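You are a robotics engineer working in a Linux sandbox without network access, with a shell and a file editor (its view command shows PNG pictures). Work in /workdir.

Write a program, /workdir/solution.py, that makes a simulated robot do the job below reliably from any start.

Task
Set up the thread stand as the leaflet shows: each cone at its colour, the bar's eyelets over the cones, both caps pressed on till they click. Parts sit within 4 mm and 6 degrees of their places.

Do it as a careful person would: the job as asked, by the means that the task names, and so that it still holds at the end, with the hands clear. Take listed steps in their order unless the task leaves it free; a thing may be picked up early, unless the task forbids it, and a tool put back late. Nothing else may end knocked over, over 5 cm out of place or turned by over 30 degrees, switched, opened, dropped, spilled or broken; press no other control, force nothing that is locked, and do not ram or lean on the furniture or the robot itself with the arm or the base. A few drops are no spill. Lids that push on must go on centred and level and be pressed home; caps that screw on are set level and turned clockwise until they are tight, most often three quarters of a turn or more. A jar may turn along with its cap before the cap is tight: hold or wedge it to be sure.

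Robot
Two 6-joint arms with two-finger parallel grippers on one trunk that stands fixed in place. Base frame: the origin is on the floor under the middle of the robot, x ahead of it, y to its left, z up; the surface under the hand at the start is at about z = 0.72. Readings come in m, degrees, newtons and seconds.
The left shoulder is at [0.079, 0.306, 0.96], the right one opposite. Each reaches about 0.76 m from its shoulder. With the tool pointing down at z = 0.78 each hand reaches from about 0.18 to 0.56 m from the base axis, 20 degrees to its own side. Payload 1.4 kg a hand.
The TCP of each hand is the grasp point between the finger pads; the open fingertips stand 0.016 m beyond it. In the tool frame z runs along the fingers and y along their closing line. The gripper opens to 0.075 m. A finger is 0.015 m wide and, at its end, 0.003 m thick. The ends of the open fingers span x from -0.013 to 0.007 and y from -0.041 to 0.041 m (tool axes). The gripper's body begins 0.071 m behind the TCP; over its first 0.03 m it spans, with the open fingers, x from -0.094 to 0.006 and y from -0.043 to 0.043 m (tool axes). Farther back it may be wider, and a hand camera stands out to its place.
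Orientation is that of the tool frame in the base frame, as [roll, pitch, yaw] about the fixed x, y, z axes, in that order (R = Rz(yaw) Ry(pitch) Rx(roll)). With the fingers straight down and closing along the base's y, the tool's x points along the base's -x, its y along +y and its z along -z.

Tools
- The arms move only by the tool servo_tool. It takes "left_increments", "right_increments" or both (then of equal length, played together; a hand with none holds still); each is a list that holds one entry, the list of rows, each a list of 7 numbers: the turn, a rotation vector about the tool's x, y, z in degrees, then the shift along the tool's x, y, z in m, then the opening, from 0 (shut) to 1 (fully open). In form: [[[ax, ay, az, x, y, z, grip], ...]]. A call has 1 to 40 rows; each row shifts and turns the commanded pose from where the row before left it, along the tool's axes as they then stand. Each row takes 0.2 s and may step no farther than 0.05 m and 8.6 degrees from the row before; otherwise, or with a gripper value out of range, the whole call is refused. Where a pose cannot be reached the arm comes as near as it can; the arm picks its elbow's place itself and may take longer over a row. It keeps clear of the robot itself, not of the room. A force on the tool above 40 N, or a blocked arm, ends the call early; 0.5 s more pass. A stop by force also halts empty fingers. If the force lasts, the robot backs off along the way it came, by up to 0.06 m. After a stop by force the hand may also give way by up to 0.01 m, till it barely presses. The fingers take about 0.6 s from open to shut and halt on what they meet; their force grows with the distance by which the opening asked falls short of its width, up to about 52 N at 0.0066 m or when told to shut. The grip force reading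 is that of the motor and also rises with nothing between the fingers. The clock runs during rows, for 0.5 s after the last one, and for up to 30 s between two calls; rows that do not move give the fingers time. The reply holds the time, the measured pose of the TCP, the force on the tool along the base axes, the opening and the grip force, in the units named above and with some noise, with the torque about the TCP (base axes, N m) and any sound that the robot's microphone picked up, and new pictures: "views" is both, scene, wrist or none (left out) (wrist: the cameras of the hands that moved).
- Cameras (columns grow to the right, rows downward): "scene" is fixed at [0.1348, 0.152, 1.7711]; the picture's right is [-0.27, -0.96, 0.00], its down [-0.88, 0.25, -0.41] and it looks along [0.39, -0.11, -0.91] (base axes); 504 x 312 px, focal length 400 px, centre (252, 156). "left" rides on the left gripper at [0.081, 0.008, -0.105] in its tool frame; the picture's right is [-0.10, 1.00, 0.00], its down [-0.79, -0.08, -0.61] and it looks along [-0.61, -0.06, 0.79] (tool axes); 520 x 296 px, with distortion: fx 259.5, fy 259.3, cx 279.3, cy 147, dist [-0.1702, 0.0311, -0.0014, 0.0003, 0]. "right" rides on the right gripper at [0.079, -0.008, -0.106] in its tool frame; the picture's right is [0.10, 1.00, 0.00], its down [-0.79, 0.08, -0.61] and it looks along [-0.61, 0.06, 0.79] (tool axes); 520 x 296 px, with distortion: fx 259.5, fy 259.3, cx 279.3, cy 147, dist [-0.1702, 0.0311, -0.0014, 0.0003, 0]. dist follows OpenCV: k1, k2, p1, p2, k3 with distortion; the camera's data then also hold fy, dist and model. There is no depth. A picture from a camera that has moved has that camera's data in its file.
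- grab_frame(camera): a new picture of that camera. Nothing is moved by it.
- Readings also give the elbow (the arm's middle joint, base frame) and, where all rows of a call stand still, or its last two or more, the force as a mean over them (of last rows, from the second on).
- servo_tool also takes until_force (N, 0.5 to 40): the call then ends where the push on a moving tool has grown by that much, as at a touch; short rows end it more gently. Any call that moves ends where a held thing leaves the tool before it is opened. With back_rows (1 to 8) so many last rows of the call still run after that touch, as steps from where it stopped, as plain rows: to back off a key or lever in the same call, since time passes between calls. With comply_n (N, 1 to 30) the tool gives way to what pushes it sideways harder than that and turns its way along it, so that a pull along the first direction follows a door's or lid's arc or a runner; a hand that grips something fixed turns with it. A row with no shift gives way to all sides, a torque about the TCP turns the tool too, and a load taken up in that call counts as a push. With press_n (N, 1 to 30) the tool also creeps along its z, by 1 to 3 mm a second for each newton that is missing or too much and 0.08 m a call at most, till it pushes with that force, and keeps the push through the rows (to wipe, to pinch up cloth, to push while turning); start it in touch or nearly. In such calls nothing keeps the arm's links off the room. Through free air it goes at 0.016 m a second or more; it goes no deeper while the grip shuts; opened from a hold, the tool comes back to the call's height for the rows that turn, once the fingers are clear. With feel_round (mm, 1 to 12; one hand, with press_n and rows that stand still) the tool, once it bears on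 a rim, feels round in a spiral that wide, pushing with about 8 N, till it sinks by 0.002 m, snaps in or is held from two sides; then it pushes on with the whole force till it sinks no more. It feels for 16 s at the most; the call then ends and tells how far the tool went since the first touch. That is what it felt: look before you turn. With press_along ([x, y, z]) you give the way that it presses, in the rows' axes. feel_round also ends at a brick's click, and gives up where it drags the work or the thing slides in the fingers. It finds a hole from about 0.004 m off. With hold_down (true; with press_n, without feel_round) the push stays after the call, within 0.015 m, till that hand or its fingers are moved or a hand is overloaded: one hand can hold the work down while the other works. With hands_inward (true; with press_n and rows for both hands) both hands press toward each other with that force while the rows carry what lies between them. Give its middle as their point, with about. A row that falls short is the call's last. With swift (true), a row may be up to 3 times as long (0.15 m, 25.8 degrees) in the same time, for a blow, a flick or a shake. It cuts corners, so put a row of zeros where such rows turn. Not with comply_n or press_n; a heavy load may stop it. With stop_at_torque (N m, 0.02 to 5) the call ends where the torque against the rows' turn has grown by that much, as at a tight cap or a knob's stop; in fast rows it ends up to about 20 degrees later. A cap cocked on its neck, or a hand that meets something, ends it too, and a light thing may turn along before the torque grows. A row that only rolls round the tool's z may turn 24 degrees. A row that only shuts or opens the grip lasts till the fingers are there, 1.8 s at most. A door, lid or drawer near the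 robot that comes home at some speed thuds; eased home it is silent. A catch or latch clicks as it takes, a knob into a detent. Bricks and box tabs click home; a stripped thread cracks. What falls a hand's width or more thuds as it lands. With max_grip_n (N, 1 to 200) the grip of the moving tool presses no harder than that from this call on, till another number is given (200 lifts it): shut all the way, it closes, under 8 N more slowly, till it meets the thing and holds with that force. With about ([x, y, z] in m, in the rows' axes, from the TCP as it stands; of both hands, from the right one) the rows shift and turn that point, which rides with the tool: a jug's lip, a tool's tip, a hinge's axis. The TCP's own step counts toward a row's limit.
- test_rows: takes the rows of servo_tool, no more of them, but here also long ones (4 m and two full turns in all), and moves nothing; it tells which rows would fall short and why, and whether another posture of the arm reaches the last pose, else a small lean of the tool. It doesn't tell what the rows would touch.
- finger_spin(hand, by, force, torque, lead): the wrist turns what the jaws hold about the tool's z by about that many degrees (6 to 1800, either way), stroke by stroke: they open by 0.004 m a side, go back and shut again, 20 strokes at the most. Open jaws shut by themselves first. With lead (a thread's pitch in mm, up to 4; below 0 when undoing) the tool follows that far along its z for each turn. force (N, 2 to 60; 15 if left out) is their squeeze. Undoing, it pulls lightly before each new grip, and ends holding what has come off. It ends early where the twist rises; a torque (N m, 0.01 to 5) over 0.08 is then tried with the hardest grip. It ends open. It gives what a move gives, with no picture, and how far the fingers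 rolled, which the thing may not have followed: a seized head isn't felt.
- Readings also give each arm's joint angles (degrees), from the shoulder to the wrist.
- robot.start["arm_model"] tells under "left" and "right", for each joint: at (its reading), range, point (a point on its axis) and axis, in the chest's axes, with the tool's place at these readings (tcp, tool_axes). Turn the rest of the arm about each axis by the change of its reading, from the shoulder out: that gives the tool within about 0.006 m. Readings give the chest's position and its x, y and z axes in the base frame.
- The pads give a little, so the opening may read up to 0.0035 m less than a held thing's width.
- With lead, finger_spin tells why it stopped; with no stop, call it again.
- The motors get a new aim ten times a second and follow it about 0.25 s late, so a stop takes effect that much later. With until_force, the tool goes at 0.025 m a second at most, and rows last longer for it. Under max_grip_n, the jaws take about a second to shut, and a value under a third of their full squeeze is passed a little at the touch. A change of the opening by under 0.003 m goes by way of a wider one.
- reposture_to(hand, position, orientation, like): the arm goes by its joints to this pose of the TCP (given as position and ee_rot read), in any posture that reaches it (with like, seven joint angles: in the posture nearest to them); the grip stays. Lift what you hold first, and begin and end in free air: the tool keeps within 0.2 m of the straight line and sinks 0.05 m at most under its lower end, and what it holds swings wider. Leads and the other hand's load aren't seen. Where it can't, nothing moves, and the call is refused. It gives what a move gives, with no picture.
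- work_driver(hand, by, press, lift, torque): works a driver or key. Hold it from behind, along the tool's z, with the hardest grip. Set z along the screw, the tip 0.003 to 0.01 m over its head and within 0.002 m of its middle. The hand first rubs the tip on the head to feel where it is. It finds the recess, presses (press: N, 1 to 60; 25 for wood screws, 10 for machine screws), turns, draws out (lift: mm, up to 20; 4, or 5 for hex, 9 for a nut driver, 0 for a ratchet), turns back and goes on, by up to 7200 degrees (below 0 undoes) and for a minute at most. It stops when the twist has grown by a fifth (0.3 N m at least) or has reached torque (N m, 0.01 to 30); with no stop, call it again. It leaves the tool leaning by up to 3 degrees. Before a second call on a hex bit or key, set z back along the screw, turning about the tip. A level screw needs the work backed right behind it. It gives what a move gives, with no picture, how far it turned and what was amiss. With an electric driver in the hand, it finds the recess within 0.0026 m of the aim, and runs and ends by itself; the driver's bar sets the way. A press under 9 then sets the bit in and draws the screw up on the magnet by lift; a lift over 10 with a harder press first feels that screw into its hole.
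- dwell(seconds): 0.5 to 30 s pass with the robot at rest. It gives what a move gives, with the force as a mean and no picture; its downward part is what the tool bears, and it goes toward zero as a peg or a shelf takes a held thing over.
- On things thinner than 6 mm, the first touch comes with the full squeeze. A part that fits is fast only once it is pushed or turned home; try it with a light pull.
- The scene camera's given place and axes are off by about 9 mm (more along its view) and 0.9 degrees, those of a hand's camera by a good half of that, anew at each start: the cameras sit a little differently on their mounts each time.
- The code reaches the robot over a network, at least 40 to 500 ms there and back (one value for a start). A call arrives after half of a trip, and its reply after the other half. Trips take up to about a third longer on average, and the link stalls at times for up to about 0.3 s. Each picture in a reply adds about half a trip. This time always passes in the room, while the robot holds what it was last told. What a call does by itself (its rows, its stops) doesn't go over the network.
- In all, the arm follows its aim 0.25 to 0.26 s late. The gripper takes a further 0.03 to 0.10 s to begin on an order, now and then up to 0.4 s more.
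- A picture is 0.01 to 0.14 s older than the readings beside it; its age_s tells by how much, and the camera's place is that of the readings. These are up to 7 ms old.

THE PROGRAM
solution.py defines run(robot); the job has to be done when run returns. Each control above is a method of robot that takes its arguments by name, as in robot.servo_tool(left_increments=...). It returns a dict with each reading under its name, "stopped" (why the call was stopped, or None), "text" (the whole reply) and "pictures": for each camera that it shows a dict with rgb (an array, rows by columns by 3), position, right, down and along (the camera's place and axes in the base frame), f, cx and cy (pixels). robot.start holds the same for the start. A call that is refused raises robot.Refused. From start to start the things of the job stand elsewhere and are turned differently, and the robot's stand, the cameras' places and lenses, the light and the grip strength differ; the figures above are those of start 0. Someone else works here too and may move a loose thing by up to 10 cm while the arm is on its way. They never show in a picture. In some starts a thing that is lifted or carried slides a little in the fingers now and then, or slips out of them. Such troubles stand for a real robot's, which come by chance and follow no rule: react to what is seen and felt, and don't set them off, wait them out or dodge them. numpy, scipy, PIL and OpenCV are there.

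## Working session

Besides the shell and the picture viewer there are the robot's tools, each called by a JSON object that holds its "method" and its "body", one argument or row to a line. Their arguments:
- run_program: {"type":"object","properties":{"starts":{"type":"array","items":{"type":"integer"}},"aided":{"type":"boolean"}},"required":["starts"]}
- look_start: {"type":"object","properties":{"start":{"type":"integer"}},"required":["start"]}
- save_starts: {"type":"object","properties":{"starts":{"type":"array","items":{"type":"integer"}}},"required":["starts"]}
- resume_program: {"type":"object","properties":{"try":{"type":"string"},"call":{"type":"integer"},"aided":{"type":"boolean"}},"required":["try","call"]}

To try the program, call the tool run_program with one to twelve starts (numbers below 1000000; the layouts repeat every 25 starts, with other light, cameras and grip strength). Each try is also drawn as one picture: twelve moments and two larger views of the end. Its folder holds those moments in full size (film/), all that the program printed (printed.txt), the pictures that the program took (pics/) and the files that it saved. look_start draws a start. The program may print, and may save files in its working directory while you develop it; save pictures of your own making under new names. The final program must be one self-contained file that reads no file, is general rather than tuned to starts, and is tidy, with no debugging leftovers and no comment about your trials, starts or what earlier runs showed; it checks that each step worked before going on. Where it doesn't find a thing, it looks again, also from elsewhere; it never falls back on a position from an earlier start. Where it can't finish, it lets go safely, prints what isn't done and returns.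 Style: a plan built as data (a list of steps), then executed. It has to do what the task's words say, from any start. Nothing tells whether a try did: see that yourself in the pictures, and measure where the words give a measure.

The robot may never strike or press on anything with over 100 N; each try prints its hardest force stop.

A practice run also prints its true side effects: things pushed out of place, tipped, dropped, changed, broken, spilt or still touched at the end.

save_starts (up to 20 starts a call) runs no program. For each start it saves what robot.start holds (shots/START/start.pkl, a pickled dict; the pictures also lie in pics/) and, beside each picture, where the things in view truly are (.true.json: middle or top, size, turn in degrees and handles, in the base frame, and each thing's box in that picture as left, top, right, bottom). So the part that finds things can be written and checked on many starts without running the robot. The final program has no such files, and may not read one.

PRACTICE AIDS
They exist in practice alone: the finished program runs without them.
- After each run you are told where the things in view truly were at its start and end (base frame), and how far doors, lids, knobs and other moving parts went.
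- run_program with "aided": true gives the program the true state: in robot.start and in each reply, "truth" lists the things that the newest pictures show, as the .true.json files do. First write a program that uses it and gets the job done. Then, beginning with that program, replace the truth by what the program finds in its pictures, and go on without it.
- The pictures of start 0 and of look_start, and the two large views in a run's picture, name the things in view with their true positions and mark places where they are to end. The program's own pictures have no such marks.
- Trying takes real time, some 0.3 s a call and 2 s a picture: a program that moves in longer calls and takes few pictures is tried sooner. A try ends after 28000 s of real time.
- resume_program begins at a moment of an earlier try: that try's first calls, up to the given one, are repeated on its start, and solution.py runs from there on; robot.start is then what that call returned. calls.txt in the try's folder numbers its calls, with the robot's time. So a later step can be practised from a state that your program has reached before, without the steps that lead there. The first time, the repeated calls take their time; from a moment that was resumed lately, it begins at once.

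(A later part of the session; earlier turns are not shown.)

```bash
cd /workdir && ls && wc -l src/*
```

```text
__pycache__
ba0.pkl
ba0.py
build.py
cal1.py
cal2.pkl
cal2.py
cal3.py
dev.py
fing.pkl
fing.py
fr.py
harness.py
kin.py
leaf0.py
lv.py
ov.py
pics
runs
shfit.py
shots
solution.py
src
start0
sv.pkl
t1.py
t10.py
t11.py
t12.py
t2.py
t3.py
t4.py
t5.py
t6.py
t7.py
t8.py
t9.py
tab.py
up.py
v
vis.py
  155 src/a_geom.py
  304 src/b_shapes.py
  158 src/c_see.py
  213 src/d_belief.py
  276 src/e_scene.py
  155 src/f_move.py
  124 src/g_plan.py
  327 src/h_job.py
 1712 total
```

```bash
cd /workdir && cat src/a_geom.py src/b_shapes.py
```

```text
"""Sets up the thread stand with two arms, by eye and by touch.

One Kalman filter holds the places of all things and the errors of both arms; it is fed by
fitting the outlines of the things to the hand cameras' pictures. The plan is a list of steps,
each of which brings one part to its seat and looks whether it sits there.
"""
import functools
import itertools
from collections import namedtuple

import cv2
import numpy as np
from scipy.spatial.transform import Rotation

MM = 1e-3
DEG = np.pi / 180
TABLE = 0.72
X, Y, Z = 0, 1, 2
UP = np.array([0.0, 0.0, 1.0])
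norm = np.linalg.norm


# ---------------------------------------------------------------- poses (4 x 4, also in stacks)

def shift(p):
    p = np.asarray(p, float)
    pose = np.tile(np.eye(4), p.shape[:-1] + (1, 1))
    pose[..., :3, 3] = p
    return pose


def turn(axis, angle):
    angle = np.asarray(angle, float)
    pose = np.tile(np.eye(4), angle.shape + (1, 1))
    i, j = (axis + 1) % 3, (axis + 2) % 3
    pose[..., i, i] = pose[..., j, j] = np.cos(angle)
    pose[..., j, i] = np.sin(angle)
    pose[..., i, j] = -np.sin(angle)
    return pose


def from_twist(step):
    """The pose for a shift and a rotation vector."""
    step = np.asarray(step, float)
    pose = shift(step[..., :3])
    pose[..., :3, :3] = Rotation.from_rotvec(step[..., 3:]).as_matrix()
    return pose


def to_twist(pose):
    return np.r_[pose[:3, 3], Rotation.from_matrix(pose[:3, :3]).as_rotvec()]


def inverse(pose):
    out = pose.copy()
    out[..., :3, :3] = np.swapaxes(pose[..., :3, :3], -1, -2)
    out[..., :3, 3:] = -out[..., :3, :3] @ pose[..., :3, 3:]
    return out


def apply(pose, points):
    points = np.asarray(points, float)
    if points.ndim == 1:
        return pose[..., :3, :3] @ points + pose[..., :3, 3]
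    return points @ np.swapaxes(pose[..., :3, :3], -1, -2) + pose[..., None, :3, 3]


def adjoint(pose):
    """Carries a small twist from the pose's own axes to those of its parent."""
    out = np.zeros((6, 6))
    out[:3, :3] = out[3:, 3:] = pose[:3, :3]
    out[:3, 3:] = np.cross(pose[:3, 3], pose[:3, :3].T).T
    return out


def spread(mm, degrees):
    """The covariance of a pose with these standard deviations along and about its axes."""
    return np.diag(np.r_[np.ones(3) * mm * MM, np.ones(3) * degrees * DEG] ** 2)


def place_of(pose):
    return pose[..., :3, 3]


def heading(pose):
    return np.arctan2(pose[..., 1, 0], pose[..., 0, 0])


def bearing(vector):
    return np.arctan2(vector[..., 1], vector[..., 0])


def wrapped(angle):
    return (angle + np.pi) % (2 * np.pi) - np.pi


def lean(pose):
    return np.arccos(np.clip(pose[..., 2, 2], -1, 1))


def pointing(azimuth, tilt):
    """Fingers down, then leant by tilt toward the azimuth."""
    return turn(Z, azimuth) @ turn(Y, np.pi - np.asarray(tilt))


# ---------------------------------------------------------------- the arm's kinematics

AXES = (Z, Y, Y, Y, X, Z)
LINKS = shift([(0, 0, 0), (0.02, 0, 0), (0, 0, 0.264), (0, 0, 0.2522), (0, 0, 0.074), (0, 0, 0)])
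FLANGE = shift((0.044, 0, 0.16635))
LIMITS = np.array([(-130, -80, 14, -68, -80, -112), (130, 110, 152, 96, 80, 112)]) * DEG


def forward(q):
    """The frames of the six joints and of the tool, from the arm's root."""
    frames, pose = [], np.eye(4)
    for i, axis in enumerate(AXES):
        pose = pose @ LINKS[i] @ turn(axis, q[..., i])
        frames.append(pose)
    return np.stack(frames + [pose @ FLANGE], -3)


def backward(tool):
    """Joint angles for a tool pose given from the arm's root; a stretched elbow if too far."""
    wrist = place_of(tool @ inverse(FLANGE))
    yaw = bearing(wrist)
    rest = turn(Z, -yaw) @ tool
    pitch = np.arctan2(rest[..., 0, 2], rest[..., 2, 2])
    upper, fore, hand = LINKS[2:5, 2, 3]
    out = np.hypot(wrist[..., 0], wrist[..., 1]) - LINKS[1, 0, 3] - hand * np.sin(pitch)
    up = wrist[..., 2] - hand * np.cos(pitch)
    elbow = np.arccos(np.clip((out ** 2 + up ** 2 - upper ** 2 - fore ** 2) / (2 * upper * fore), -1, 1))
    shoulder = np.arctan2(out, up) - np.arctan2(fore * np.sin(elbow), upper + fore * np.cos(elbow))
    return np.stack([yaw, shoulder, elbow, wrapped(pitch - shoulder - elbow),
                     -np.arcsin(np.clip(rest[..., 1, 2], -1, 1)),
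                     np.arctan2(rest[..., 1, 0], rest[..., 1, 1])], -1)


def jacobian(frames):
    """The tool's twist, in its own axes, for each joint's turn."""
    local = inverse(frames[6]) @ frames[:6]
    axes = local[np.arange(6), :3, AXES]
    return np.r_[np.cross(place_of(local), axes).T, axes.T]


def weight_torques(frames):
    """About what each joint bears of the arm's own weight, in N m."""
    p = place_of(frames)
    middles = np.stack([(p[..., 1, :] + p[..., 2, :]) / 2, (p[..., 2, :] + p[..., 3, :]) / 2,
                        p[..., 4, :], apply(frames[..., 6, :, :], (-0.03, 0, -0.1))], -2)
    weights = 9.81 * np.array([1.3, 1.0, 0.6, 0.7]) * (np.array([1, 2, 3, 5]) >= np.arange(6)[:, None])
    levers = weights @ middles - weights.sum(1)[:, None] * p[..., :6, :]
    axes = np.stack([frames[..., i, :3, axis] for i, axis in enumerate(AXES)], -2)
    return (np.cross(UP, levers) * axes).sum(-1)


# ---------------------------------------------------------------- shapes (built in mm, kept in m)

class Shape:
    """A solid made of boxes and turned bodies, with the edges that a camera sees of it."""

    def __init__(self):
        self.points, self.tangents, self.faces, self.sharp = [], [], [], []
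        self.boxes, self.frusta, self.flanks = [], [], []
        self.probes = []

    def edge(self, points, tangents, faces=np.zeros((2, 3)), sharp=True):
        """Edge points between two faces; one that isn't sharp shows only on the silhouette."""
        count = len(points)
        self.points += list(np.asarray(points) * MM)
        self.tangents += list(np.broadcast_to(tangents, (count, 3)))
        self.faces += list(np.broadcast_to(faces, (count, 2, 3)))
        self.sharp += [sharp] * count

    def line(self, a, b, count, **looks):
        a, b = np.array(a, float), np.array(b, float)
        self.edge(a + np.outer((np.arange(count) + 0.5) / count, b - a), (b - a) / norm(b - a), **looks)

    def rectangle(self, x0, x1, y0, y1, z, counts):
        corners = [(x0, y0, z), (x1, y0, z), (x1, y1, z), (x0, y1, z)]
        for i in range(4):
            self.line(corners[i - 1], corners[i], counts[(i + 1) % 2])

    def box(self, low, high):
        self.boxes.append((np.array(low) * MM, np.array(high) * MM))

    def ring(self, middle, radius, count, slopes=((0, 0), (0, 0)), sharp=True):
        angle = (np.arange(count) + 0.5) * 2 * np.pi / count
        out = np.c_[np.cos(angle), np.sin(angle), 0 * angle]
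        faces = np.stack([out * dz - UP * dr for dr, dz in slopes], 1)
        self.edge(np.array(middle) + radius * out, np.cross(UP, out), faces, sharp)

    def rod(self, a, b, radius_a, radius_b, count=0):
        """A frustum, with so many points on each of its two flanks."""
        frustum = np.r_[a, b, radius_a, radius_b] * MM
        self.frusta.append(frustum)
        self.flanks += [np.r_[frustum, (i + 0.5) / count] for i in range(count)]

    def lathe(self, x, y, profile, pitch, sharp=(), bare=()):
        """An upright turned body; its profile runs upward, and its points lie pitch apart."""
        steps = np.diff(np.r_[[(0, profile[0][1])], profile, [(0, profile[-1][1])]], axis=0)
        for i, (radius, z) in enumerate(profile):
            if i not in bare:
                self.ring((x, y, z), radius, max(6, round(2 * np.pi * radius / pitch)), steps[i:i + 2], i in sharp)
        for (r0, z0), (r1, z1) in zip(profile, profile[1:]):
            if z1 > z0:
                self.rod((x, y, z0), (x, y, z1), r0, r1, round((z1 - z0) / pitch))

    def paint(self, colour, points):
        """Points that show this colour from any side."""
        self.probes.append((colour, np.array(points) * MM))

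    def done(self):
        self.points, self.tangents = np.reshape(self.points, (-1, 3)), np.reshape(self.tangents, (-1, 3))
        self.faces, self.sharp = np.reshape(self.faces, (-1, 2, 3)), np.array(self.sharp, bool)
        self.frusta, self.flanks = np.reshape(self.frusta, (-1, 8)), np.reshape(self.flanks, (-1, 9))
        self.boxes = np.reshape(self.boxes, (-1, 2, 3))
        self.skin = np.concatenate([self.points] + [self.grazing(np.array(eye))[0]
                                                    for eye in ((9.0, 0.1, 1), (0.1, 9.0, 1))])
        self.hull = self.skin[::max(1, len(self.skin) // 70)]
        corners = np.r_[self.skin, self.boxes.reshape(-1, 3), self.frusta[:, :6].reshape(-1, 3)]
        self.low, self.high = corners.min(0), corners.max(0)
        self.middle = (self.low + self.high) / 2
        self.size = norm(corners - self.middle, axis=1).max()
        return self

    def grazing(self, eye):
        """Where the sight lines from eye touch the flanks of the turned bodies."""
        a, b, ra, rb, share = np.split(self.flanks, [3, 6, 7, 8], 1)
        length = norm(b - a, axis=1, keepdims=True)
        axis = (b - a) / length
        height = ((eye - a) * axis).sum(1, keepdims=True)
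        toward = eye - a - height * axis
        distance = norm(toward, axis=1, keepdims=True) + 1e-9
        cosine = (ra + (rb - ra) * height / length) / distance
        ok = np.tile(np.abs(cosine[:, 0]) < 0.95, 2)
        side = np.sqrt(np.maximum(1 - cosine ** 2, 0)) * np.cross(axis, toward)
        out = np.stack([cosine * toward + side, cosine * toward - side]) / distance
        along = b - a + (rb - ra) * out
        return (a + ra * out + share * along).reshape(-1, 3)[ok], (along / length).reshape(-1, 3)[ok]

    def edges(self, eye):
        """The edge points that are seen from eye, and their tangents."""
        facing = np.einsum('nfk,nk->nf', self.faces, eye - self.points) >= 0
        shown = (facing.sum(1) == 1) | (facing.all(1) & self.sharp)
        points, tangents = self.grazing(eye)
        points, tangents = np.r_[self.points[shown], points], np.r_[self.tangents[shown], tangents]
        free = ~self.hides(eye, points, -0.3 * MM)
        return points[free], tangents[free]

    def cylindrical(self, points):
        """For each frustum: the points' heights along it and offsets from its axis, and its length."""
        a, b = self.frusta[:, None, :3], self.frusta[:, None, 3:6]
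        length = norm(b - a, axis=2)
        axis = (b - a) / length[..., None]
        height = ((points - a) * axis).sum(2)
        return height, points - a - height[..., None] * axis, length

    def hides(self, eye, points, margin):
        """Which of the points lie behind the solid, grown by margin."""
        hidden = np.zeros(len(points), bool)
        sight = eye - points + 1e-12
        for low, high in self.boxes:
            a, b = (low - margin - points) / sight, (high + margin - points) / sight
            hidden |= np.minimum(a, b).max(1, initial=0) < np.maximum(a, b).min(1, initial=1)
        height, offset, length = self.cylindrical(points)
        eye_height, eye_offset, _ = self.cylindrical(eye[None])
        climb, drift = eye_height - height + 1e-12, eye_offset - offset
        a, b = (-margin - height) / climb, (length + margin - height) / climb
        first, last = np.maximum(np.minimum(a, b), 0), np.minimum(np.maximum(a, b), 1)
        taper = (self.frusta[:, 7:8] - self.frusta[:, 6:7]) / length
        radius, growth = self.frusta[:, 6:7] + margin + taper * height, taper * climb
        square = (drift ** 2).sum(2) - growth ** 2
        linear = (offset * drift).sum(2) - radius * growth
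        constant = (offset ** 2).sum(2) - radius ** 2
        nearest = np.clip(-linear / np.maximum(square, 1e-12), first, last)
        least = np.min([(square * t + 2 * linear) * t + constant for t in (first, last, nearest)], 0)
        return hidden | ((first < last) & (least < 0)).any(0)

    def distance(self, points):
        """How far the points lie outside the solid."""
        height, offset, length = self.cylindrical(points)
        radius = self.frusta[:, 6:7] + (self.frusta[:, 7:8] - self.frusta[:, 6:7]) * np.clip(height / length, 0, 1)
        radial, axial = norm(offset, axis=2) - radius, np.abs(height - length / 2) - length / 2
        gaps = [np.stack([radial, axial, radial * 0 - 1], -1)]
        gaps += [np.maximum(low - points, points - high)[None] for low, high in self.boxes]
        gaps = np.concatenate(gaps)
        return (norm(np.maximum(gaps, 0), axis=2) + np.minimum(gaps.max(2), 0)).min(0)


SPINDLES = (112.5, 37.5, -37.5, -112.5)
SOCKETS = (75.0, -75.0)
SOCKET_X, LABEL_X, PLATE = 55.6, -34.6, 12.0
THREADS = ('blue', 'brown', 'white', 'red')


def base_shape():
    shape = Shape()
    shape.box((-42.3, -149.9, 0), (71.2, 149.9, PLATE))
    shape.rectangle(-42.3, 71.2, -149.9, 149.9, PLATE, (20, 50))
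    for y in SPINDLES:
        shape.rectangle(LABEL_X - 4.4, LABEL_X + 4.4, y - 17.9, y + 17.9, PLATE + 0.7, (3, 10))
        shape.lathe(0, y, [(4, PLATE), (4, 76.7), (1.7, 80.6)], 5, bare=(0, 1))
    for y in SOCKETS:
        shape.lathe(SOCKET_X, y, [(12.4, PLATE), (12.4, 45.8)], 4, sharp=(1,))
        shape.ring((SOCKET_X, y, 45.8), 6.85, 14)
    shape.paint('plate', [(x, y, PLATE) for x in (-30, -10, 20) for y in (-140, -75, 0, 75, 140)])
    shape.paint('vivid', [(LABEL_X, y + dy, PLATE) for y in SPINDLES for dy in (-10, 0, 10)])
    return shape.done()


def pad_shape():
    shape = Shape()
    shape.lathe(0, 0, [(25.8, 0.3), (25.8, 7.3)], 2.5)
    shape.ring((0, 0, 7.3), 5.1, 10)
    shape.paint('black', [(17 * np.cos(a), 17 * np.sin(a), 4) for a in np.arange(8) * np.pi / 4])
    return shape.done()


def holder_shape():
    shape = Shape()
    shape.lathe(0, 0, [(13.5, 0), (12.85, 20.3), (9.9, 29.9)], 2, sharp=(2,))
    shape.ring((0, 0, 29.9), 4.0, 12)
    shape.paint('yellow', [(x, y, 12) for x in (-5, 5) for y in (-5, 5)] + [(0, 0, 6), (0, 0, 18)])
    return shape.done()


def cone_shape(colour):
    shape = Shape()
    shape.lathe(0, 0, [(18.2, 0), (19.5, 1), (25.4, 10.7), (18.1, 79.7), (15.4, 84.2), (9.55, 84.2), (9.1, 93.7)],
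                3.5, sharp=(5, 6))
    shape.ring((0, 0, 93.7), 5.6, 14)
    shape.paint(colour, [(x, y, z) for x in (-8, 8) for y in (-8, 8) for z in (16, 36, 56)])
    return shape.done()


MAST = np.array([(6.75, 0), (6.75, 164.3), (3.5, 164.3), (3.5, 183), (1.4, 185.5)])
RACK_SEATS = [(0, 36, 4), (0, -36, 4)]


def rack_shape(stocked):
    """The wooden block that the masts stand in."""
    shape = Shape()
    shape.box((-30, -65, 0), (30, 65, 36))
    shape.rectangle(-30, 30, -65, 65, 36, (8, 24))
    for a in (-1, 1):
        shape.line((30 * a, -65, 0), (30 * a, 65, 0), 24, faces=[(a, 0, 0), -UP], sharp=False)
        for b in (-1, 1):
            shape.line((30 * a, 65 * b, 0), (30 * a, 65 * b, 36), 7, faces=[(a, 0, 0), (0, b, 0)])
    shape.paint('wood', [(x, y, 22) for x in (-14, 14) for y in (-50, -15, 15, 50)])
    for x, y, z in RACK_SEATS * stocked:
        shape.lathe(x, y, MAST + (0, z), 4, bare=(2, 3))
    return shape.done()


def mast_shape():
    shape = Shape()
    shape.lathe(0, 0, MAST, 3, bare=(2, 3))
    shape.paint('steel', [(0, 0, z) for z in range(60, 161, 20)])
    return shape.done()


def bar_shape():
    shape = Shape()
    shape.box((-11, -125, 0), (11, 125, 11.6))
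    shape.rectangle(-11, 11, -125, 125, 11.6, (5, 40))
    for x in (-11, 11):
        shape.line((x, -125, 0), (x, 125, 0), 30, faces=[(x, 0, 0), -UP], sharp=False)
    for y in SOCKETS:
        shape.ring((0, y, 11.6), 3.9, 14)
    for y in SPINDLES:
        shape.rod((-12, y, 6.1), (-48, y, 6.1), 1.3, 1.3, 7)
        shape.lathe(-56, y, [(6.15, 5.8), (6.15, 6.4)], 4)
    shape.paint('white', [(0, y, 8) for y in (-118, -95, -50, -25, 0, 25, 50, 95, 118)])
    return shape.done()


def cap_shape():
    shape = Shape()
    shape.lathe(0, 0, [(9.5, 0), (9.5, 12), (7.2, 17)], 1.6)
    shape.paint('black', [(x, y, 8) for x in (-3, 3) for y in (-3, 3)])
    return shape.done()


def boxes_shape(*boxes):
    shape = Shape()
    for low, high in boxes:
        shape.box(low, high)
    return shape.done()


CONES = tuple(colour + ' cone' for colour in THREADS)
SHAPES = {
    'base': base_shape(), 'pad': pad_shape(), 'holder': holder_shape(), 'mast': mast_shape(),
    'bar': bar_shape(), 'cap': cap_shape(),
    **{cone: cone_shape(colour) for cone, colour in zip(CONES, THREADS)},
    'rack': rack_shape(False), 'stocked rack': rack_shape(True),
    'leaflet': boxes_shape(((0, -212, -260), (307, 212, 0))),
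    'walls': boxes_shape(((-600, -700, -100), (400, -520, 600)), ((295, -700, -100), (400, 700, 600)),
                         ((-250, 490, -100), (400, 700, 350))),
}
LEAFLET = shift((0.0875, 0, 0)) @ turn(Y, -60 * DEG)
TABLE_TOP = np.array([(-0.195, -0.505), (0.29, 0.41)])

# Brightness and hues against the table's: the middle and the half width.
COLOURS = {
    'plate': ((0.05, -0.15, -0.32), (0.3, 0.05, 0.08)),
    'black': ((-1.15, -0.15, -0.32), (0.35, 0.08, 0.12)),
    'yellow': ((-0.4, 0.06, 1.15), (0.5, 0.12, 0.5)),
    'blue': ((-0.5, -0.46, -0.9), (0.45, 0.16, 0.28)),
    'brown': ((-0.85, 0.16, 0.04), (0.4, 0.11, 0.17)),
    'white': ((0.2, -0.11, -0.24), (0.4, 0.05, 0.09)),
    'red': ((-0.7, 0.95, 0.15), (0.45, 0.35, 0.2)),
    'wood': ((-0.25, 0.17, 0.2), (0.45, 0.08, 0.15)),
    'steel': ((0.0, -0.06, -0.17), (0.4, 0.09, 0.18)),
}

# One finger's corners in the tool frame, y counted from its pad.
FINGER = np.array([(-54.9, 2.7, -40.7), (-17.85, 0.15, 0.75), (-4.5, 0.1, 15.7), (6.2, 0, 15.6),
                   (6.75, 2.7, 15.9), (6.9, 7.45, -11.6), (7.15, 23.2, -49.8)])
FINGER_ROOT = np.array([(7.5, 24, -60), (0, 28, -75), (-90, 20, -75), (-90, 4, -70)])
PALM = np.array([(7, -50, -56), (7, 50, -56), (7, 70, -100), (7, -70, -100)])


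def both_fingers(corners, opening):
    return [(corners + (0, opening / 2 / MM, 0)) * (1, side, 1) for side in (1, -1)]


def fingers_shape(opening):
    shape = Shape()
    for corners in both_fingers(FINGER, opening):
        for a, b, count in zip(corners, corners[1:], (10, 8, 4, 2, 10, 14)):
            shape.line(a + 0.06 * (b - a), b - 0.06 * (b - a), count)
    return shape.done()


@functools.cache
def hand_balls(opening):
    """Balls (x, y, z, radius) that fill the gripper and its camera, in the tool frame."""
    balls = []
    for corners in both_fingers(np.r_[FINGER, FINGER_ROOT], opening):
        for path in ((2, 1, 0, 10), (3, 4, 5, 6), (2, 5), (1, 6), (3, 1)):
            for a, b in zip(corners[list(path)], corners[list(path[1:])]):
                balls += [(*p, 0) for p in np.linspace(a, b, int(norm(b - a) / 11) + 2)]
    balls += [(x, y, -85, 14) for x in (-80, -56, -32, -8) for y in (-32, 0, 32)]
    balls += [(-44, 0, -125, 38), (-44, 0, -166, 42), (80, 0, -106, CAMERA_RADIUS), (50, 0, -112, 8), (20, 0, -118, 8)]
    return np.unique(np.round(balls, 1), axis=0) * MM


@functools.cache
def hand_shape(opening):
    """The gripper as it hides things from the other hand's camera."""
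    half = opening / 2 / MM
    return boxes_shape(((-18, -half - 8, -12), (7, half + 8, 16)), ((-55, -half - 20, -42), (7, half + 20, -12)),
                       ((-94, -half - 28, -200), (7, half + 28, -42)), ((7, -20, -125), (98, 20, -88)))


CAMERA_RADIUS = 19
```

```bash
cd /workdir && cat src/c_see.py src/d_belief.py
```

```text
# ---------------------------------------------------------------- pictures

Fit = namedtuple('Fit', 'pose weight pull score count')


class Picture:
    """One picture of a hand camera. All points given to it are in the camera's own frame."""

    def __init__(self, data):
        self.rgb = data['rgb'].astype(np.float32)
        self.size = np.array(self.rgb.shape[1::-1])
        self.focal = np.array([data['f'], data.get('fy', data['f'])])
        self.centre = np.array([data['cx'], data['cy']])
        self.lens = np.array(data.get('dist', np.zeros(5)), float)
        self.masked = np.zeros(self.rgb.shape[:2], np.uint8)
        self.maps = {}
        self.tint = None

    def pixels(self, points):
        depth = np.maximum(points[..., 2], 1e-3)
        x, y = points[..., 0] / depth, points[..., 1] / depth
        k1, k2, p1, p2, k3 = self.lens
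        r2 = x * x + y * y
        radial = 1 + r2 * (k1 + r2 * (k2 + r2 * k3))
        bent = np.stack([x * radial + 2 * p1 * x * y + p2 * (r2 + 2 * x * x),
                         y * radial + 2 * p2 * x * y + p1 * (r2 + 2 * y * y)], -1)
        return np.clip(bent * self.focal + self.centre, -9999, 9999)

    def cells(self, pixels, border=3):
        """Rows and columns of the pixels, and which of them show the room."""
        ok = ((pixels > border) & (pixels < self.size - 1 - border)).all(-1)
        index = np.where(ok[..., None], pixels, 0).round().astype(int)
        return index[..., 1], index[..., 0], ok & (self.masked[index[..., 1], index[..., 0]] == 0)

    def mask_gripper(self, tool, opening):
        for corners in both_fingers(np.r_[FINGER, FINGER_ROOT], opening) + [PALM]:
            rim = np.concatenate([np.linspace(a, b, 5) for a, b in zip(corners, np.roll(corners, -1, 0))])
            cv2.fillPoly(self.masked, [self.pixels(apply(tool, rim * MM)).round().astype(np.int32)], 1)
        self.masked = cv2.dilate(self.masked, np.ones((5, 5), np.uint8))

    def outline(self, shape, pose, blockers=(), anywhere=False):
        """The shape's edge points that are in sight, with their pixels and their normals in the picture."""
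        points, tangents = shape.edges(place_of(inverse(pose)))
        seen = apply(pose, points)
        pixels = self.pixels(seen)
        ok = (seen[:, 2] > 0.02) & (self.cells(pixels)[2] | anywhere) & self.unblocked(seen, blockers)
        along = self.pixels(apply(pose, points[ok] + 1e-4 * tangents[ok])) - pixels[ok]
        return points[ok], pixels[ok], along[:, ::-1] * (-1, 1) / (norm(along, axis=1, keepdims=True) + 1e-12)

    @staticmethod
    def unblocked(points, blockers):
        free = np.ones(len(points), bool)
        for shape, pose, margin in blockers:
            back = inverse(pose)
            free &= ~shape.hides(place_of(back), apply(back, points), margin)
        return free

    def slopes(self, pose, points, normals):
        """How far the edge points move along their normals for a twist of the shape."""
        moved = self.pixels(apply(pose, points + 1e-5 * np.r_[np.zeros((1, 3)), np.eye(3)][:, None]))
        slope = ((moved[1:] - moved[0]) * normals).sum(2).T / 1e-5
        return np.c_[slope, np.cross(points, slope)]

    def steps_across(self, pixels, normals, reach):
        """The places and heights of the colour steps along each normal."""
        offsets = np.arange(-reach - 2, reach + 2.01, 0.5)
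        grid = (pixels[:, None, None] + offsets[:, None, None] * normals[:, None, None]
                + np.array([-1, 0, 1])[:, None] * (normals[:, ::-1] * (1, -1))[:, None, None])
        values = cv2.remap(self.rgb, grid.reshape(len(pixels), -1, 2).astype(np.float32), None,
                           cv2.INTER_CUBIC, borderMode=cv2.BORDER_REPLICATE)
        values = values.reshape(len(pixels), -1, 3, 3).mean(2)
        height = norm(values[:, 3:] - values[:, :-3], axis=2)
        before, here, after = height[:, :-2], height[:, 1:-1], height[:, 2:]
        peak = (here > before) & (here >= after)
        finer = 0.25 * (before - after) / np.minimum(before - 2 * here + after, -1e-6)
        return offsets[1:-4] + 0.75 + np.where(peak, finer, 0), np.where(peak, here, 0)

    def fit(self, shape, expected, doubt, blockers=(), start=None, slack=3.0):
        """Draws the shape's outline onto the picture's edges, from slack pixels off."""
        pose = expected if start is None else start
        for width in [w for w in (4.0, 2.5, 1.6) if w <= slack] + [1.1, 0.7]:
            points, pixels, normals = self.outline(shape, pose, blockers)
            if len(points) < 6:
                return Fit(pose, np.zeros((6, 6)), np.zeros(6), 0.0, 0)
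            offsets, heights = self.steps_across(pixels, normals, np.ceil(2.5 * width))
            strength = np.minimum(heights / 12, 1) ** 2 * np.sqrt(np.minimum(heights / 40, 1))
            slopes, home, step = self.slopes(pose, points, normals), to_twist(inverse(pose) @ expected), np.zeros(6)
            for _ in range(4):
                belief = strength * np.exp(-0.5 * ((offsets - (slopes @ step)[:, None]) / width) ** 2)
                total = belief.sum(1)
                trust = total / (total + 0.15)
                weight = (slopes.T * trust) @ slopes / width ** 2
                pull = (slopes.T * trust) @ ((belief * offsets).sum(1) / (total + 1e-9)) / width ** 2
                step = home + doubt @ np.linalg.solve(np.eye(6) + weight @ doubt, pull - weight @ home)
            pose = pose @ from_twist(step)
        return Fit(pose, weight, pull - weight @ step, trust.mean(), len(trust))

    def edge_map(self, blur):
        """For eight directions, how near each pixel lies to an edge across that direction."""
        if blur not in self.maps:
            smooth = cv2.GaussianBlur(self.rgb, (0, 0), 0.8)
            gx, gy = cv2.Sobel(smooth, cv2.CV_32F, 1, 0) / 8, cv2.Sobel(smooth, cv2.CV_32F, 0, 1) / 8
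            xx, xy, yy = (gx * gx).sum(2), (gx * gy).sum(2), (gy * gy).sum(2)
            strength = np.minimum(np.sqrt(xx + yy) / 10, 1) * (self.masked == 0)
            angle = 0.5 * np.arctan2(2 * xy, xx - yy)
            layers = [(strength * np.cos(angle - k * np.pi / 8) ** 8).astype(np.float32) for k in range(8)]
            self.maps[blur] = np.array([cv2.GaussianBlur(cv2.dilate(layer, np.ones((blur, blur), np.uint8)),
                                                         (0, 0), blur / 3) for layer in layers])
        return self.maps[blur]

    def edge_scores(self, shape, typical, poses, blur, blockers=()):
        """How well the outline, as it looks at a typical pose, meets edges at each of the poses."""
        points, _, normals = self.outline(shape, typical, blockers, anywhere=True)
        every = max(1, len(points) // 70)
        direction = np.round(bearing(normals[::every]) / (np.pi / 8)).astype(int) % 8
        rows, columns, ok = self.cells(self.pixels(apply(poses, points[::every])))
        return ((self.edge_map(blur)[direction, rows, columns] - 0.35) * ok).sum(1) / max(1, len(direction))

    def search(self, shape, expected, doubt, blockers=(), start=None, within=None, draws=1500, tries=3):
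        """Like fit, for a shape whose place is known too roughly for that."""
        start = expected if start is None else start
        steps = np.random.default_rng(0).multivariate_normal(np.zeros(6), doubt if within is None else within,
                                                             draws, method='eigh', check_valid='ignore')
        scores = self.edge_scores(shape, start, start @ from_twist(steps), 5, blockers)
        fits = [self.fit(shape, expected, doubt, blockers, start @ from_twist(steps[i]))
                for i in np.argsort(-scores)[:tries]]
        return max(fits, key=lambda fit: (fit.score - 0.35) * fit.count)

    def features(self):
        """Brightness and two hues for each pixel, as logarithms."""
        if 'features' not in self.maps:
            logs = np.log(cv2.GaussianBlur(self.rgb, (0, 0), 0.7) + 6)
            self.maps['features'] = logs @ np.array([[1 / 3, 1, 0.5], [1 / 3, -1, 0.5], [1 / 3, 0, -1]], np.float32)
        return self.maps['features']

    def colour_map(self, colour):
        """How much each pixel looks like the colour, measured against the table's."""
        if colour not in self.maps:
            if colour == 'vivid':
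                self.maps[colour] = np.max([self.colour_map(c) for c in THREADS], 0)
            else:
                middle, width = COLOURS[colour]
                off = np.maximum(np.abs(self.features() - self.tint - middle) / width - 1, 0)
                self.maps[colour] = np.exp(-2 * (off ** 2).sum(2))
        return self.maps[colour]

    def colour_scores(self, shape, poses, blockers=()):
        """The share of the shape's painted points that show their colour, and the share in sight."""
        scores, shares = [], []
        for colour, points in shape.probes:
            seen = apply(poses, points)
            rows, columns, ok = self.cells(self.pixels(seen))
            ok &= self.unblocked(seen.reshape(-1, 3), blockers).reshape(ok.shape)
            scores.append((self.colour_map(colour)[rows, columns] * ok).sum(-1) / np.maximum(ok.sum(-1), 1))
            shares.append(ok.mean(-1))
        return np.mean(scores, 0), np.mean(shares, 0)


# ---------------------------------------------------------------- what the robot believes

class Belief:
    """A Kalman filter over a tree of poses. Doubts are twists in each pose's own axes."""

    def __init__(self):
        self.doubt = np.zeros((0, 0))
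        self.members = []

    def add(self, member, doubt):
        member.slots = len(self.doubt) + np.arange(len(doubt))
        self.doubt = np.pad(self.doubt, (0, len(doubt)))
        self.members.append(member)
        self.loosen(member, doubt)
        return member

    def remove(self, member):
        self.members.remove(member)
        self.doubt = np.delete(np.delete(self.doubt, member.slots, 0), member.slots, 1)
        for other in self.members:
            other.slots = other.slots - len(member.slots) * (other.slots > member.slots[0])

    def loosen(self, member, doubt):
        self.doubt[np.ix_(member.slots, member.slots)] += doubt

    def fade(self, slots, keep, doubt):
        """Keeps only a share of what is known about these slots, and adds new doubt."""
        self.doubt[slots] *= keep
        self.doubt[:, slots] *= keep
        self.doubt[np.ix_(slots, slots)] += doubt

    def reset(self, thing, parent, local, doubt):
        thing.parent, thing.local = parent, local
        self.fade(thing.slots, 0, doubt)

    def slopes(self, member):
        out = np.zeros((6, len(self.doubt)))
        if member is not None:
            if member.parent is not None:
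                out = adjoint(inverse(member.local)) @ self.slopes(member.parent)
            out[:, member.slots] += member.own_slopes()
        return out

    def relative(self, origin, member):
        """The member's pose as seen from origin (None is the room), and its slopes over the state."""
        pose = member.pose if origin is None else inverse(origin.pose) @ member.pose
        return pose, self.slopes(member) - adjoint(inverse(pose)) @ self.slopes(origin)

    def doubt_between(self, origin, member):
        slopes = self.relative(origin, member)[1]
        return slopes @ self.doubt @ slopes.T

    def attach(self, thing, parent):
        """From now on the thing rides with this parent."""
        local, slopes = self.relative(parent, thing)
        change = np.eye(len(self.doubt))
        change[thing.slots] = slopes
        self.doubt = change @ self.doubt @ change.T
        thing.parent, thing.local = parent, local

    def spin(self, thing, angle):
        """Turns the frame of a round thing about its axis, which changes nothing."""
        change = np.eye(len(self.doubt))
        change[np.ix_(thing.slots, thing.slots)] = adjoint(turn(Z, -angle))
        self.doubt = change @ self.doubt @ change.T
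        thing.local = thing.local @ turn(Z, angle)

    def surprise(self, origin, member, measured, weight):
        """The squared distance, in standard deviations, of a measured pose from the expected one."""
        pose, slopes = self.relative(origin, member)
        off = to_twist(inverse(pose) @ measured)
        return off @ np.linalg.solve(np.eye(6) + weight @ slopes @ self.doubt @ slopes.T, weight @ off)

    def absorb(self, origin, member, measured, weight, pull=np.zeros(6)):
        """Takes in a measured pose of the member, with its inverse covariance."""
        total = np.zeros(len(self.doubt))
        for _ in range(4):
            pose, slopes = self.relative(origin, member)
            off = to_twist(inverse(pose) @ measured) + slopes @ total
            linked = self.doubt @ slopes.T
            gain = linked @ np.linalg.inv(np.eye(6) + weight @ slopes @ linked)
            step = gain @ (weight @ off + pull) - total
            total += step
            for other in self.members:
                other.correct(step[other.slots])
            if np.abs(step).max() < 2e-3:
                break
        self.doubt -= gain @ weight @ linked.T
        self.doubt = (self.doubt + self.doubt.T) / 2


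class Thing:
    """Anything with a pose: a part, the stand, a camera."""

    def __init__(self, kind, parent, local):
        self.kind, self.parent, self.local = kind, parent, local
        self.seat = None
        self.sightings = self.misses = 0

    @property
    def shape(self):
        return SHAPES[self.kind]

    @property
    def pose(self):
        return self.local if self.parent is None else self.parent.pose @ self.local

    @staticmethod
    def own_slopes():
        return np.eye(6)

    def correct(self, step):
        self.local = self.local @ from_twist(step)


FRICTION = np.array([0.22, 0.9, 0.45, 0.45, 0.6, 0.45]) * DEG
PLAY = np.array([3.0, 0.8, 0.5, 0.2, 1.9, 1.1]) * 1e-3
USUAL = np.array([0, 35, 60, 50, 0, 0]) * DEG
DRIFT = np.array([0.06, 0.07, 0.1, 0.12, 0.1, 0.1]) * DEG


class Arm:
    """One arm: its readings, and the errors that lie between them and the fingers' true pose.

    The errors are, six of each: the joints' zeros, gains, sag and play, a drift that is
    forgotten as the arm moves, the pose of the arm's root and that of the fingers.
    """

    parent = None

    def __init__(self, side, start, belief):
        self.side, self.belief = side, belief
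        model = start['arm_model'][side]
        self.root = shift(np.add(start['chest position'], (*model['point'][0][:2], model['point'][1][2])))
        self.errors = np.zeros(42)
        self.errors[18:24] = -PLAY
        widths = np.r_[[0.04] * 6, [0.008] * 6, [0.005] * 6, [0.0006] * 6, DRIFT]
        belief.add(self, np.diag(np.r_[widths ** 2, np.diag(spread(7, 1.2)), np.diag(spread(1.5, 0.4))]))
        self.slack = np.zeros(6)
        self.q = self.joints_in(start)
        self.command = self.q.copy()
        self.opening = start[side + '_opening']
        self.lead = np.array([-FRICTION, FRICTION])
        self.grip = 1.0
        self.held = self.hold = None
        self.refresh()
        picture = start['pictures'][side]
        mount = shift(picture['position'])
        mount[:3, :3] = Rotation.from_matrix(np.c_[picture['right'], picture['down'], picture['along']]).as_matrix()
        self.camera = belief.add(Thing('camera', self, inverse(self.read_pose(start)) @ mount), spread(6, 0.6))

    def read_pose(self, reply):
        pose = shift(reply[self.side + '_position'])
        pose[:3, :3] = Rotation.from_euler('xyz', reply[self.side + '_ee_rot'], degrees=True).as_matrix()
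        return pose

    def joints_in(self, reply):
        """The joint angles, made finer than they are read by way of the tool's position."""
        q = np.radians(reply[self.side + '_joint angles'])[[0, 1, 3, 4, 5, 6]] + np.radians([0, 0, -13.77, 13.79, -90, 0])
        q = q * (-1, 1, 1, 1, -1, -1) if self.side == 'left' else q
        frames = forward(q)
        off = to_twist(inverse(self.root @ frames[6]) @ self.read_pose(reply)) * (7, 7, 7, 1, 1, 1)
        slopes = jacobian(frames) * np.c_[[7, 7, 7, 1, 1, 1]]
        return q + np.linalg.solve(slopes.T @ slopes + np.eye(6), slopes.T @ off)

    @staticmethod
    def bends(q, slack):
        return np.stack(np.broadcast_arrays(1.0, q - USUAL, weight_torques(forward(q)), slack, 1.0), -2)

    def true_frames(self, q, slack=0.0):
        bent = q + (self.bends(q, slack) * self.errors[:30].reshape(5, 6)).sum(-2)
        frames = self.root @ from_twist(self.errors[30:36]) @ forward(bent)
        frames[..., 6, :, :] = frames[..., 6, :, :] @ from_twist(self.errors[36:])
        return frames

    def joints_for(self, pose, slack=0.0):
        """The readings at which the fingers truly stand at the pose, and how far inside their limits."""
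        bent = backward(inverse(self.root @ from_twist(self.errors[30:36])) @ pose @ inverse(from_twist(self.errors[36:])))
        q = bent
        for _ in range(2):
            q = bent - (self.bends(q, slack) * self.errors[:30].reshape(5, 6)).sum(-2)
        room = np.minimum(q - LIMITS[0], LIMITS[1] - q).min(-1)
        return q, np.where(bent[..., 2] > 0, room, -1.0)

    def refresh(self):
        self.frames = self.true_frames(self.q, self.slack)
        self.pose = self.frames[6]

    def own_slopes(self):
        joints = jacobian(self.frames)
        root = adjoint(inverse(self.pose) @ self.root @ from_twist(self.errors[30:36]))
        return np.concatenate([joints * row for row in self.bends(self.q, self.slack)] + [root, np.eye(6)], 1)

    def correct(self, step):
        self.errors += step
        self.refresh()

    def follow(self, reply, commands=()):
        """Takes in the readings after these commands; tracks on which side of its play each joint lies."""
        q, motor, last = self.joints_in(reply), self.q, self.q
        for command in commands:
            motor = np.clip(motor, command - FRICTION, command + FRICTION)
            stop = np.where(np.abs(motor - q) > 0.35 * DEG, motor, last)
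            self.slack, last = np.clip(self.slack + (stop - last) / PLAY, -1, 1), stop
        self.slack = np.clip(self.slack + (q - last) / PLAY, -1, 1)
        way = norm(q - self.q)
        keep = np.exp(-(way + 0.01 * (way > 0.1 * DEG)) / 0.4)
        self.errors[24:30] *= keep
        self.belief.fade(self.slots[24:30], keep, np.diag(DRIFT ** 2) * (1 - keep ** 2))
        self.q, self.opening = q, reply[self.side + '_opening']
        self.refresh()
```

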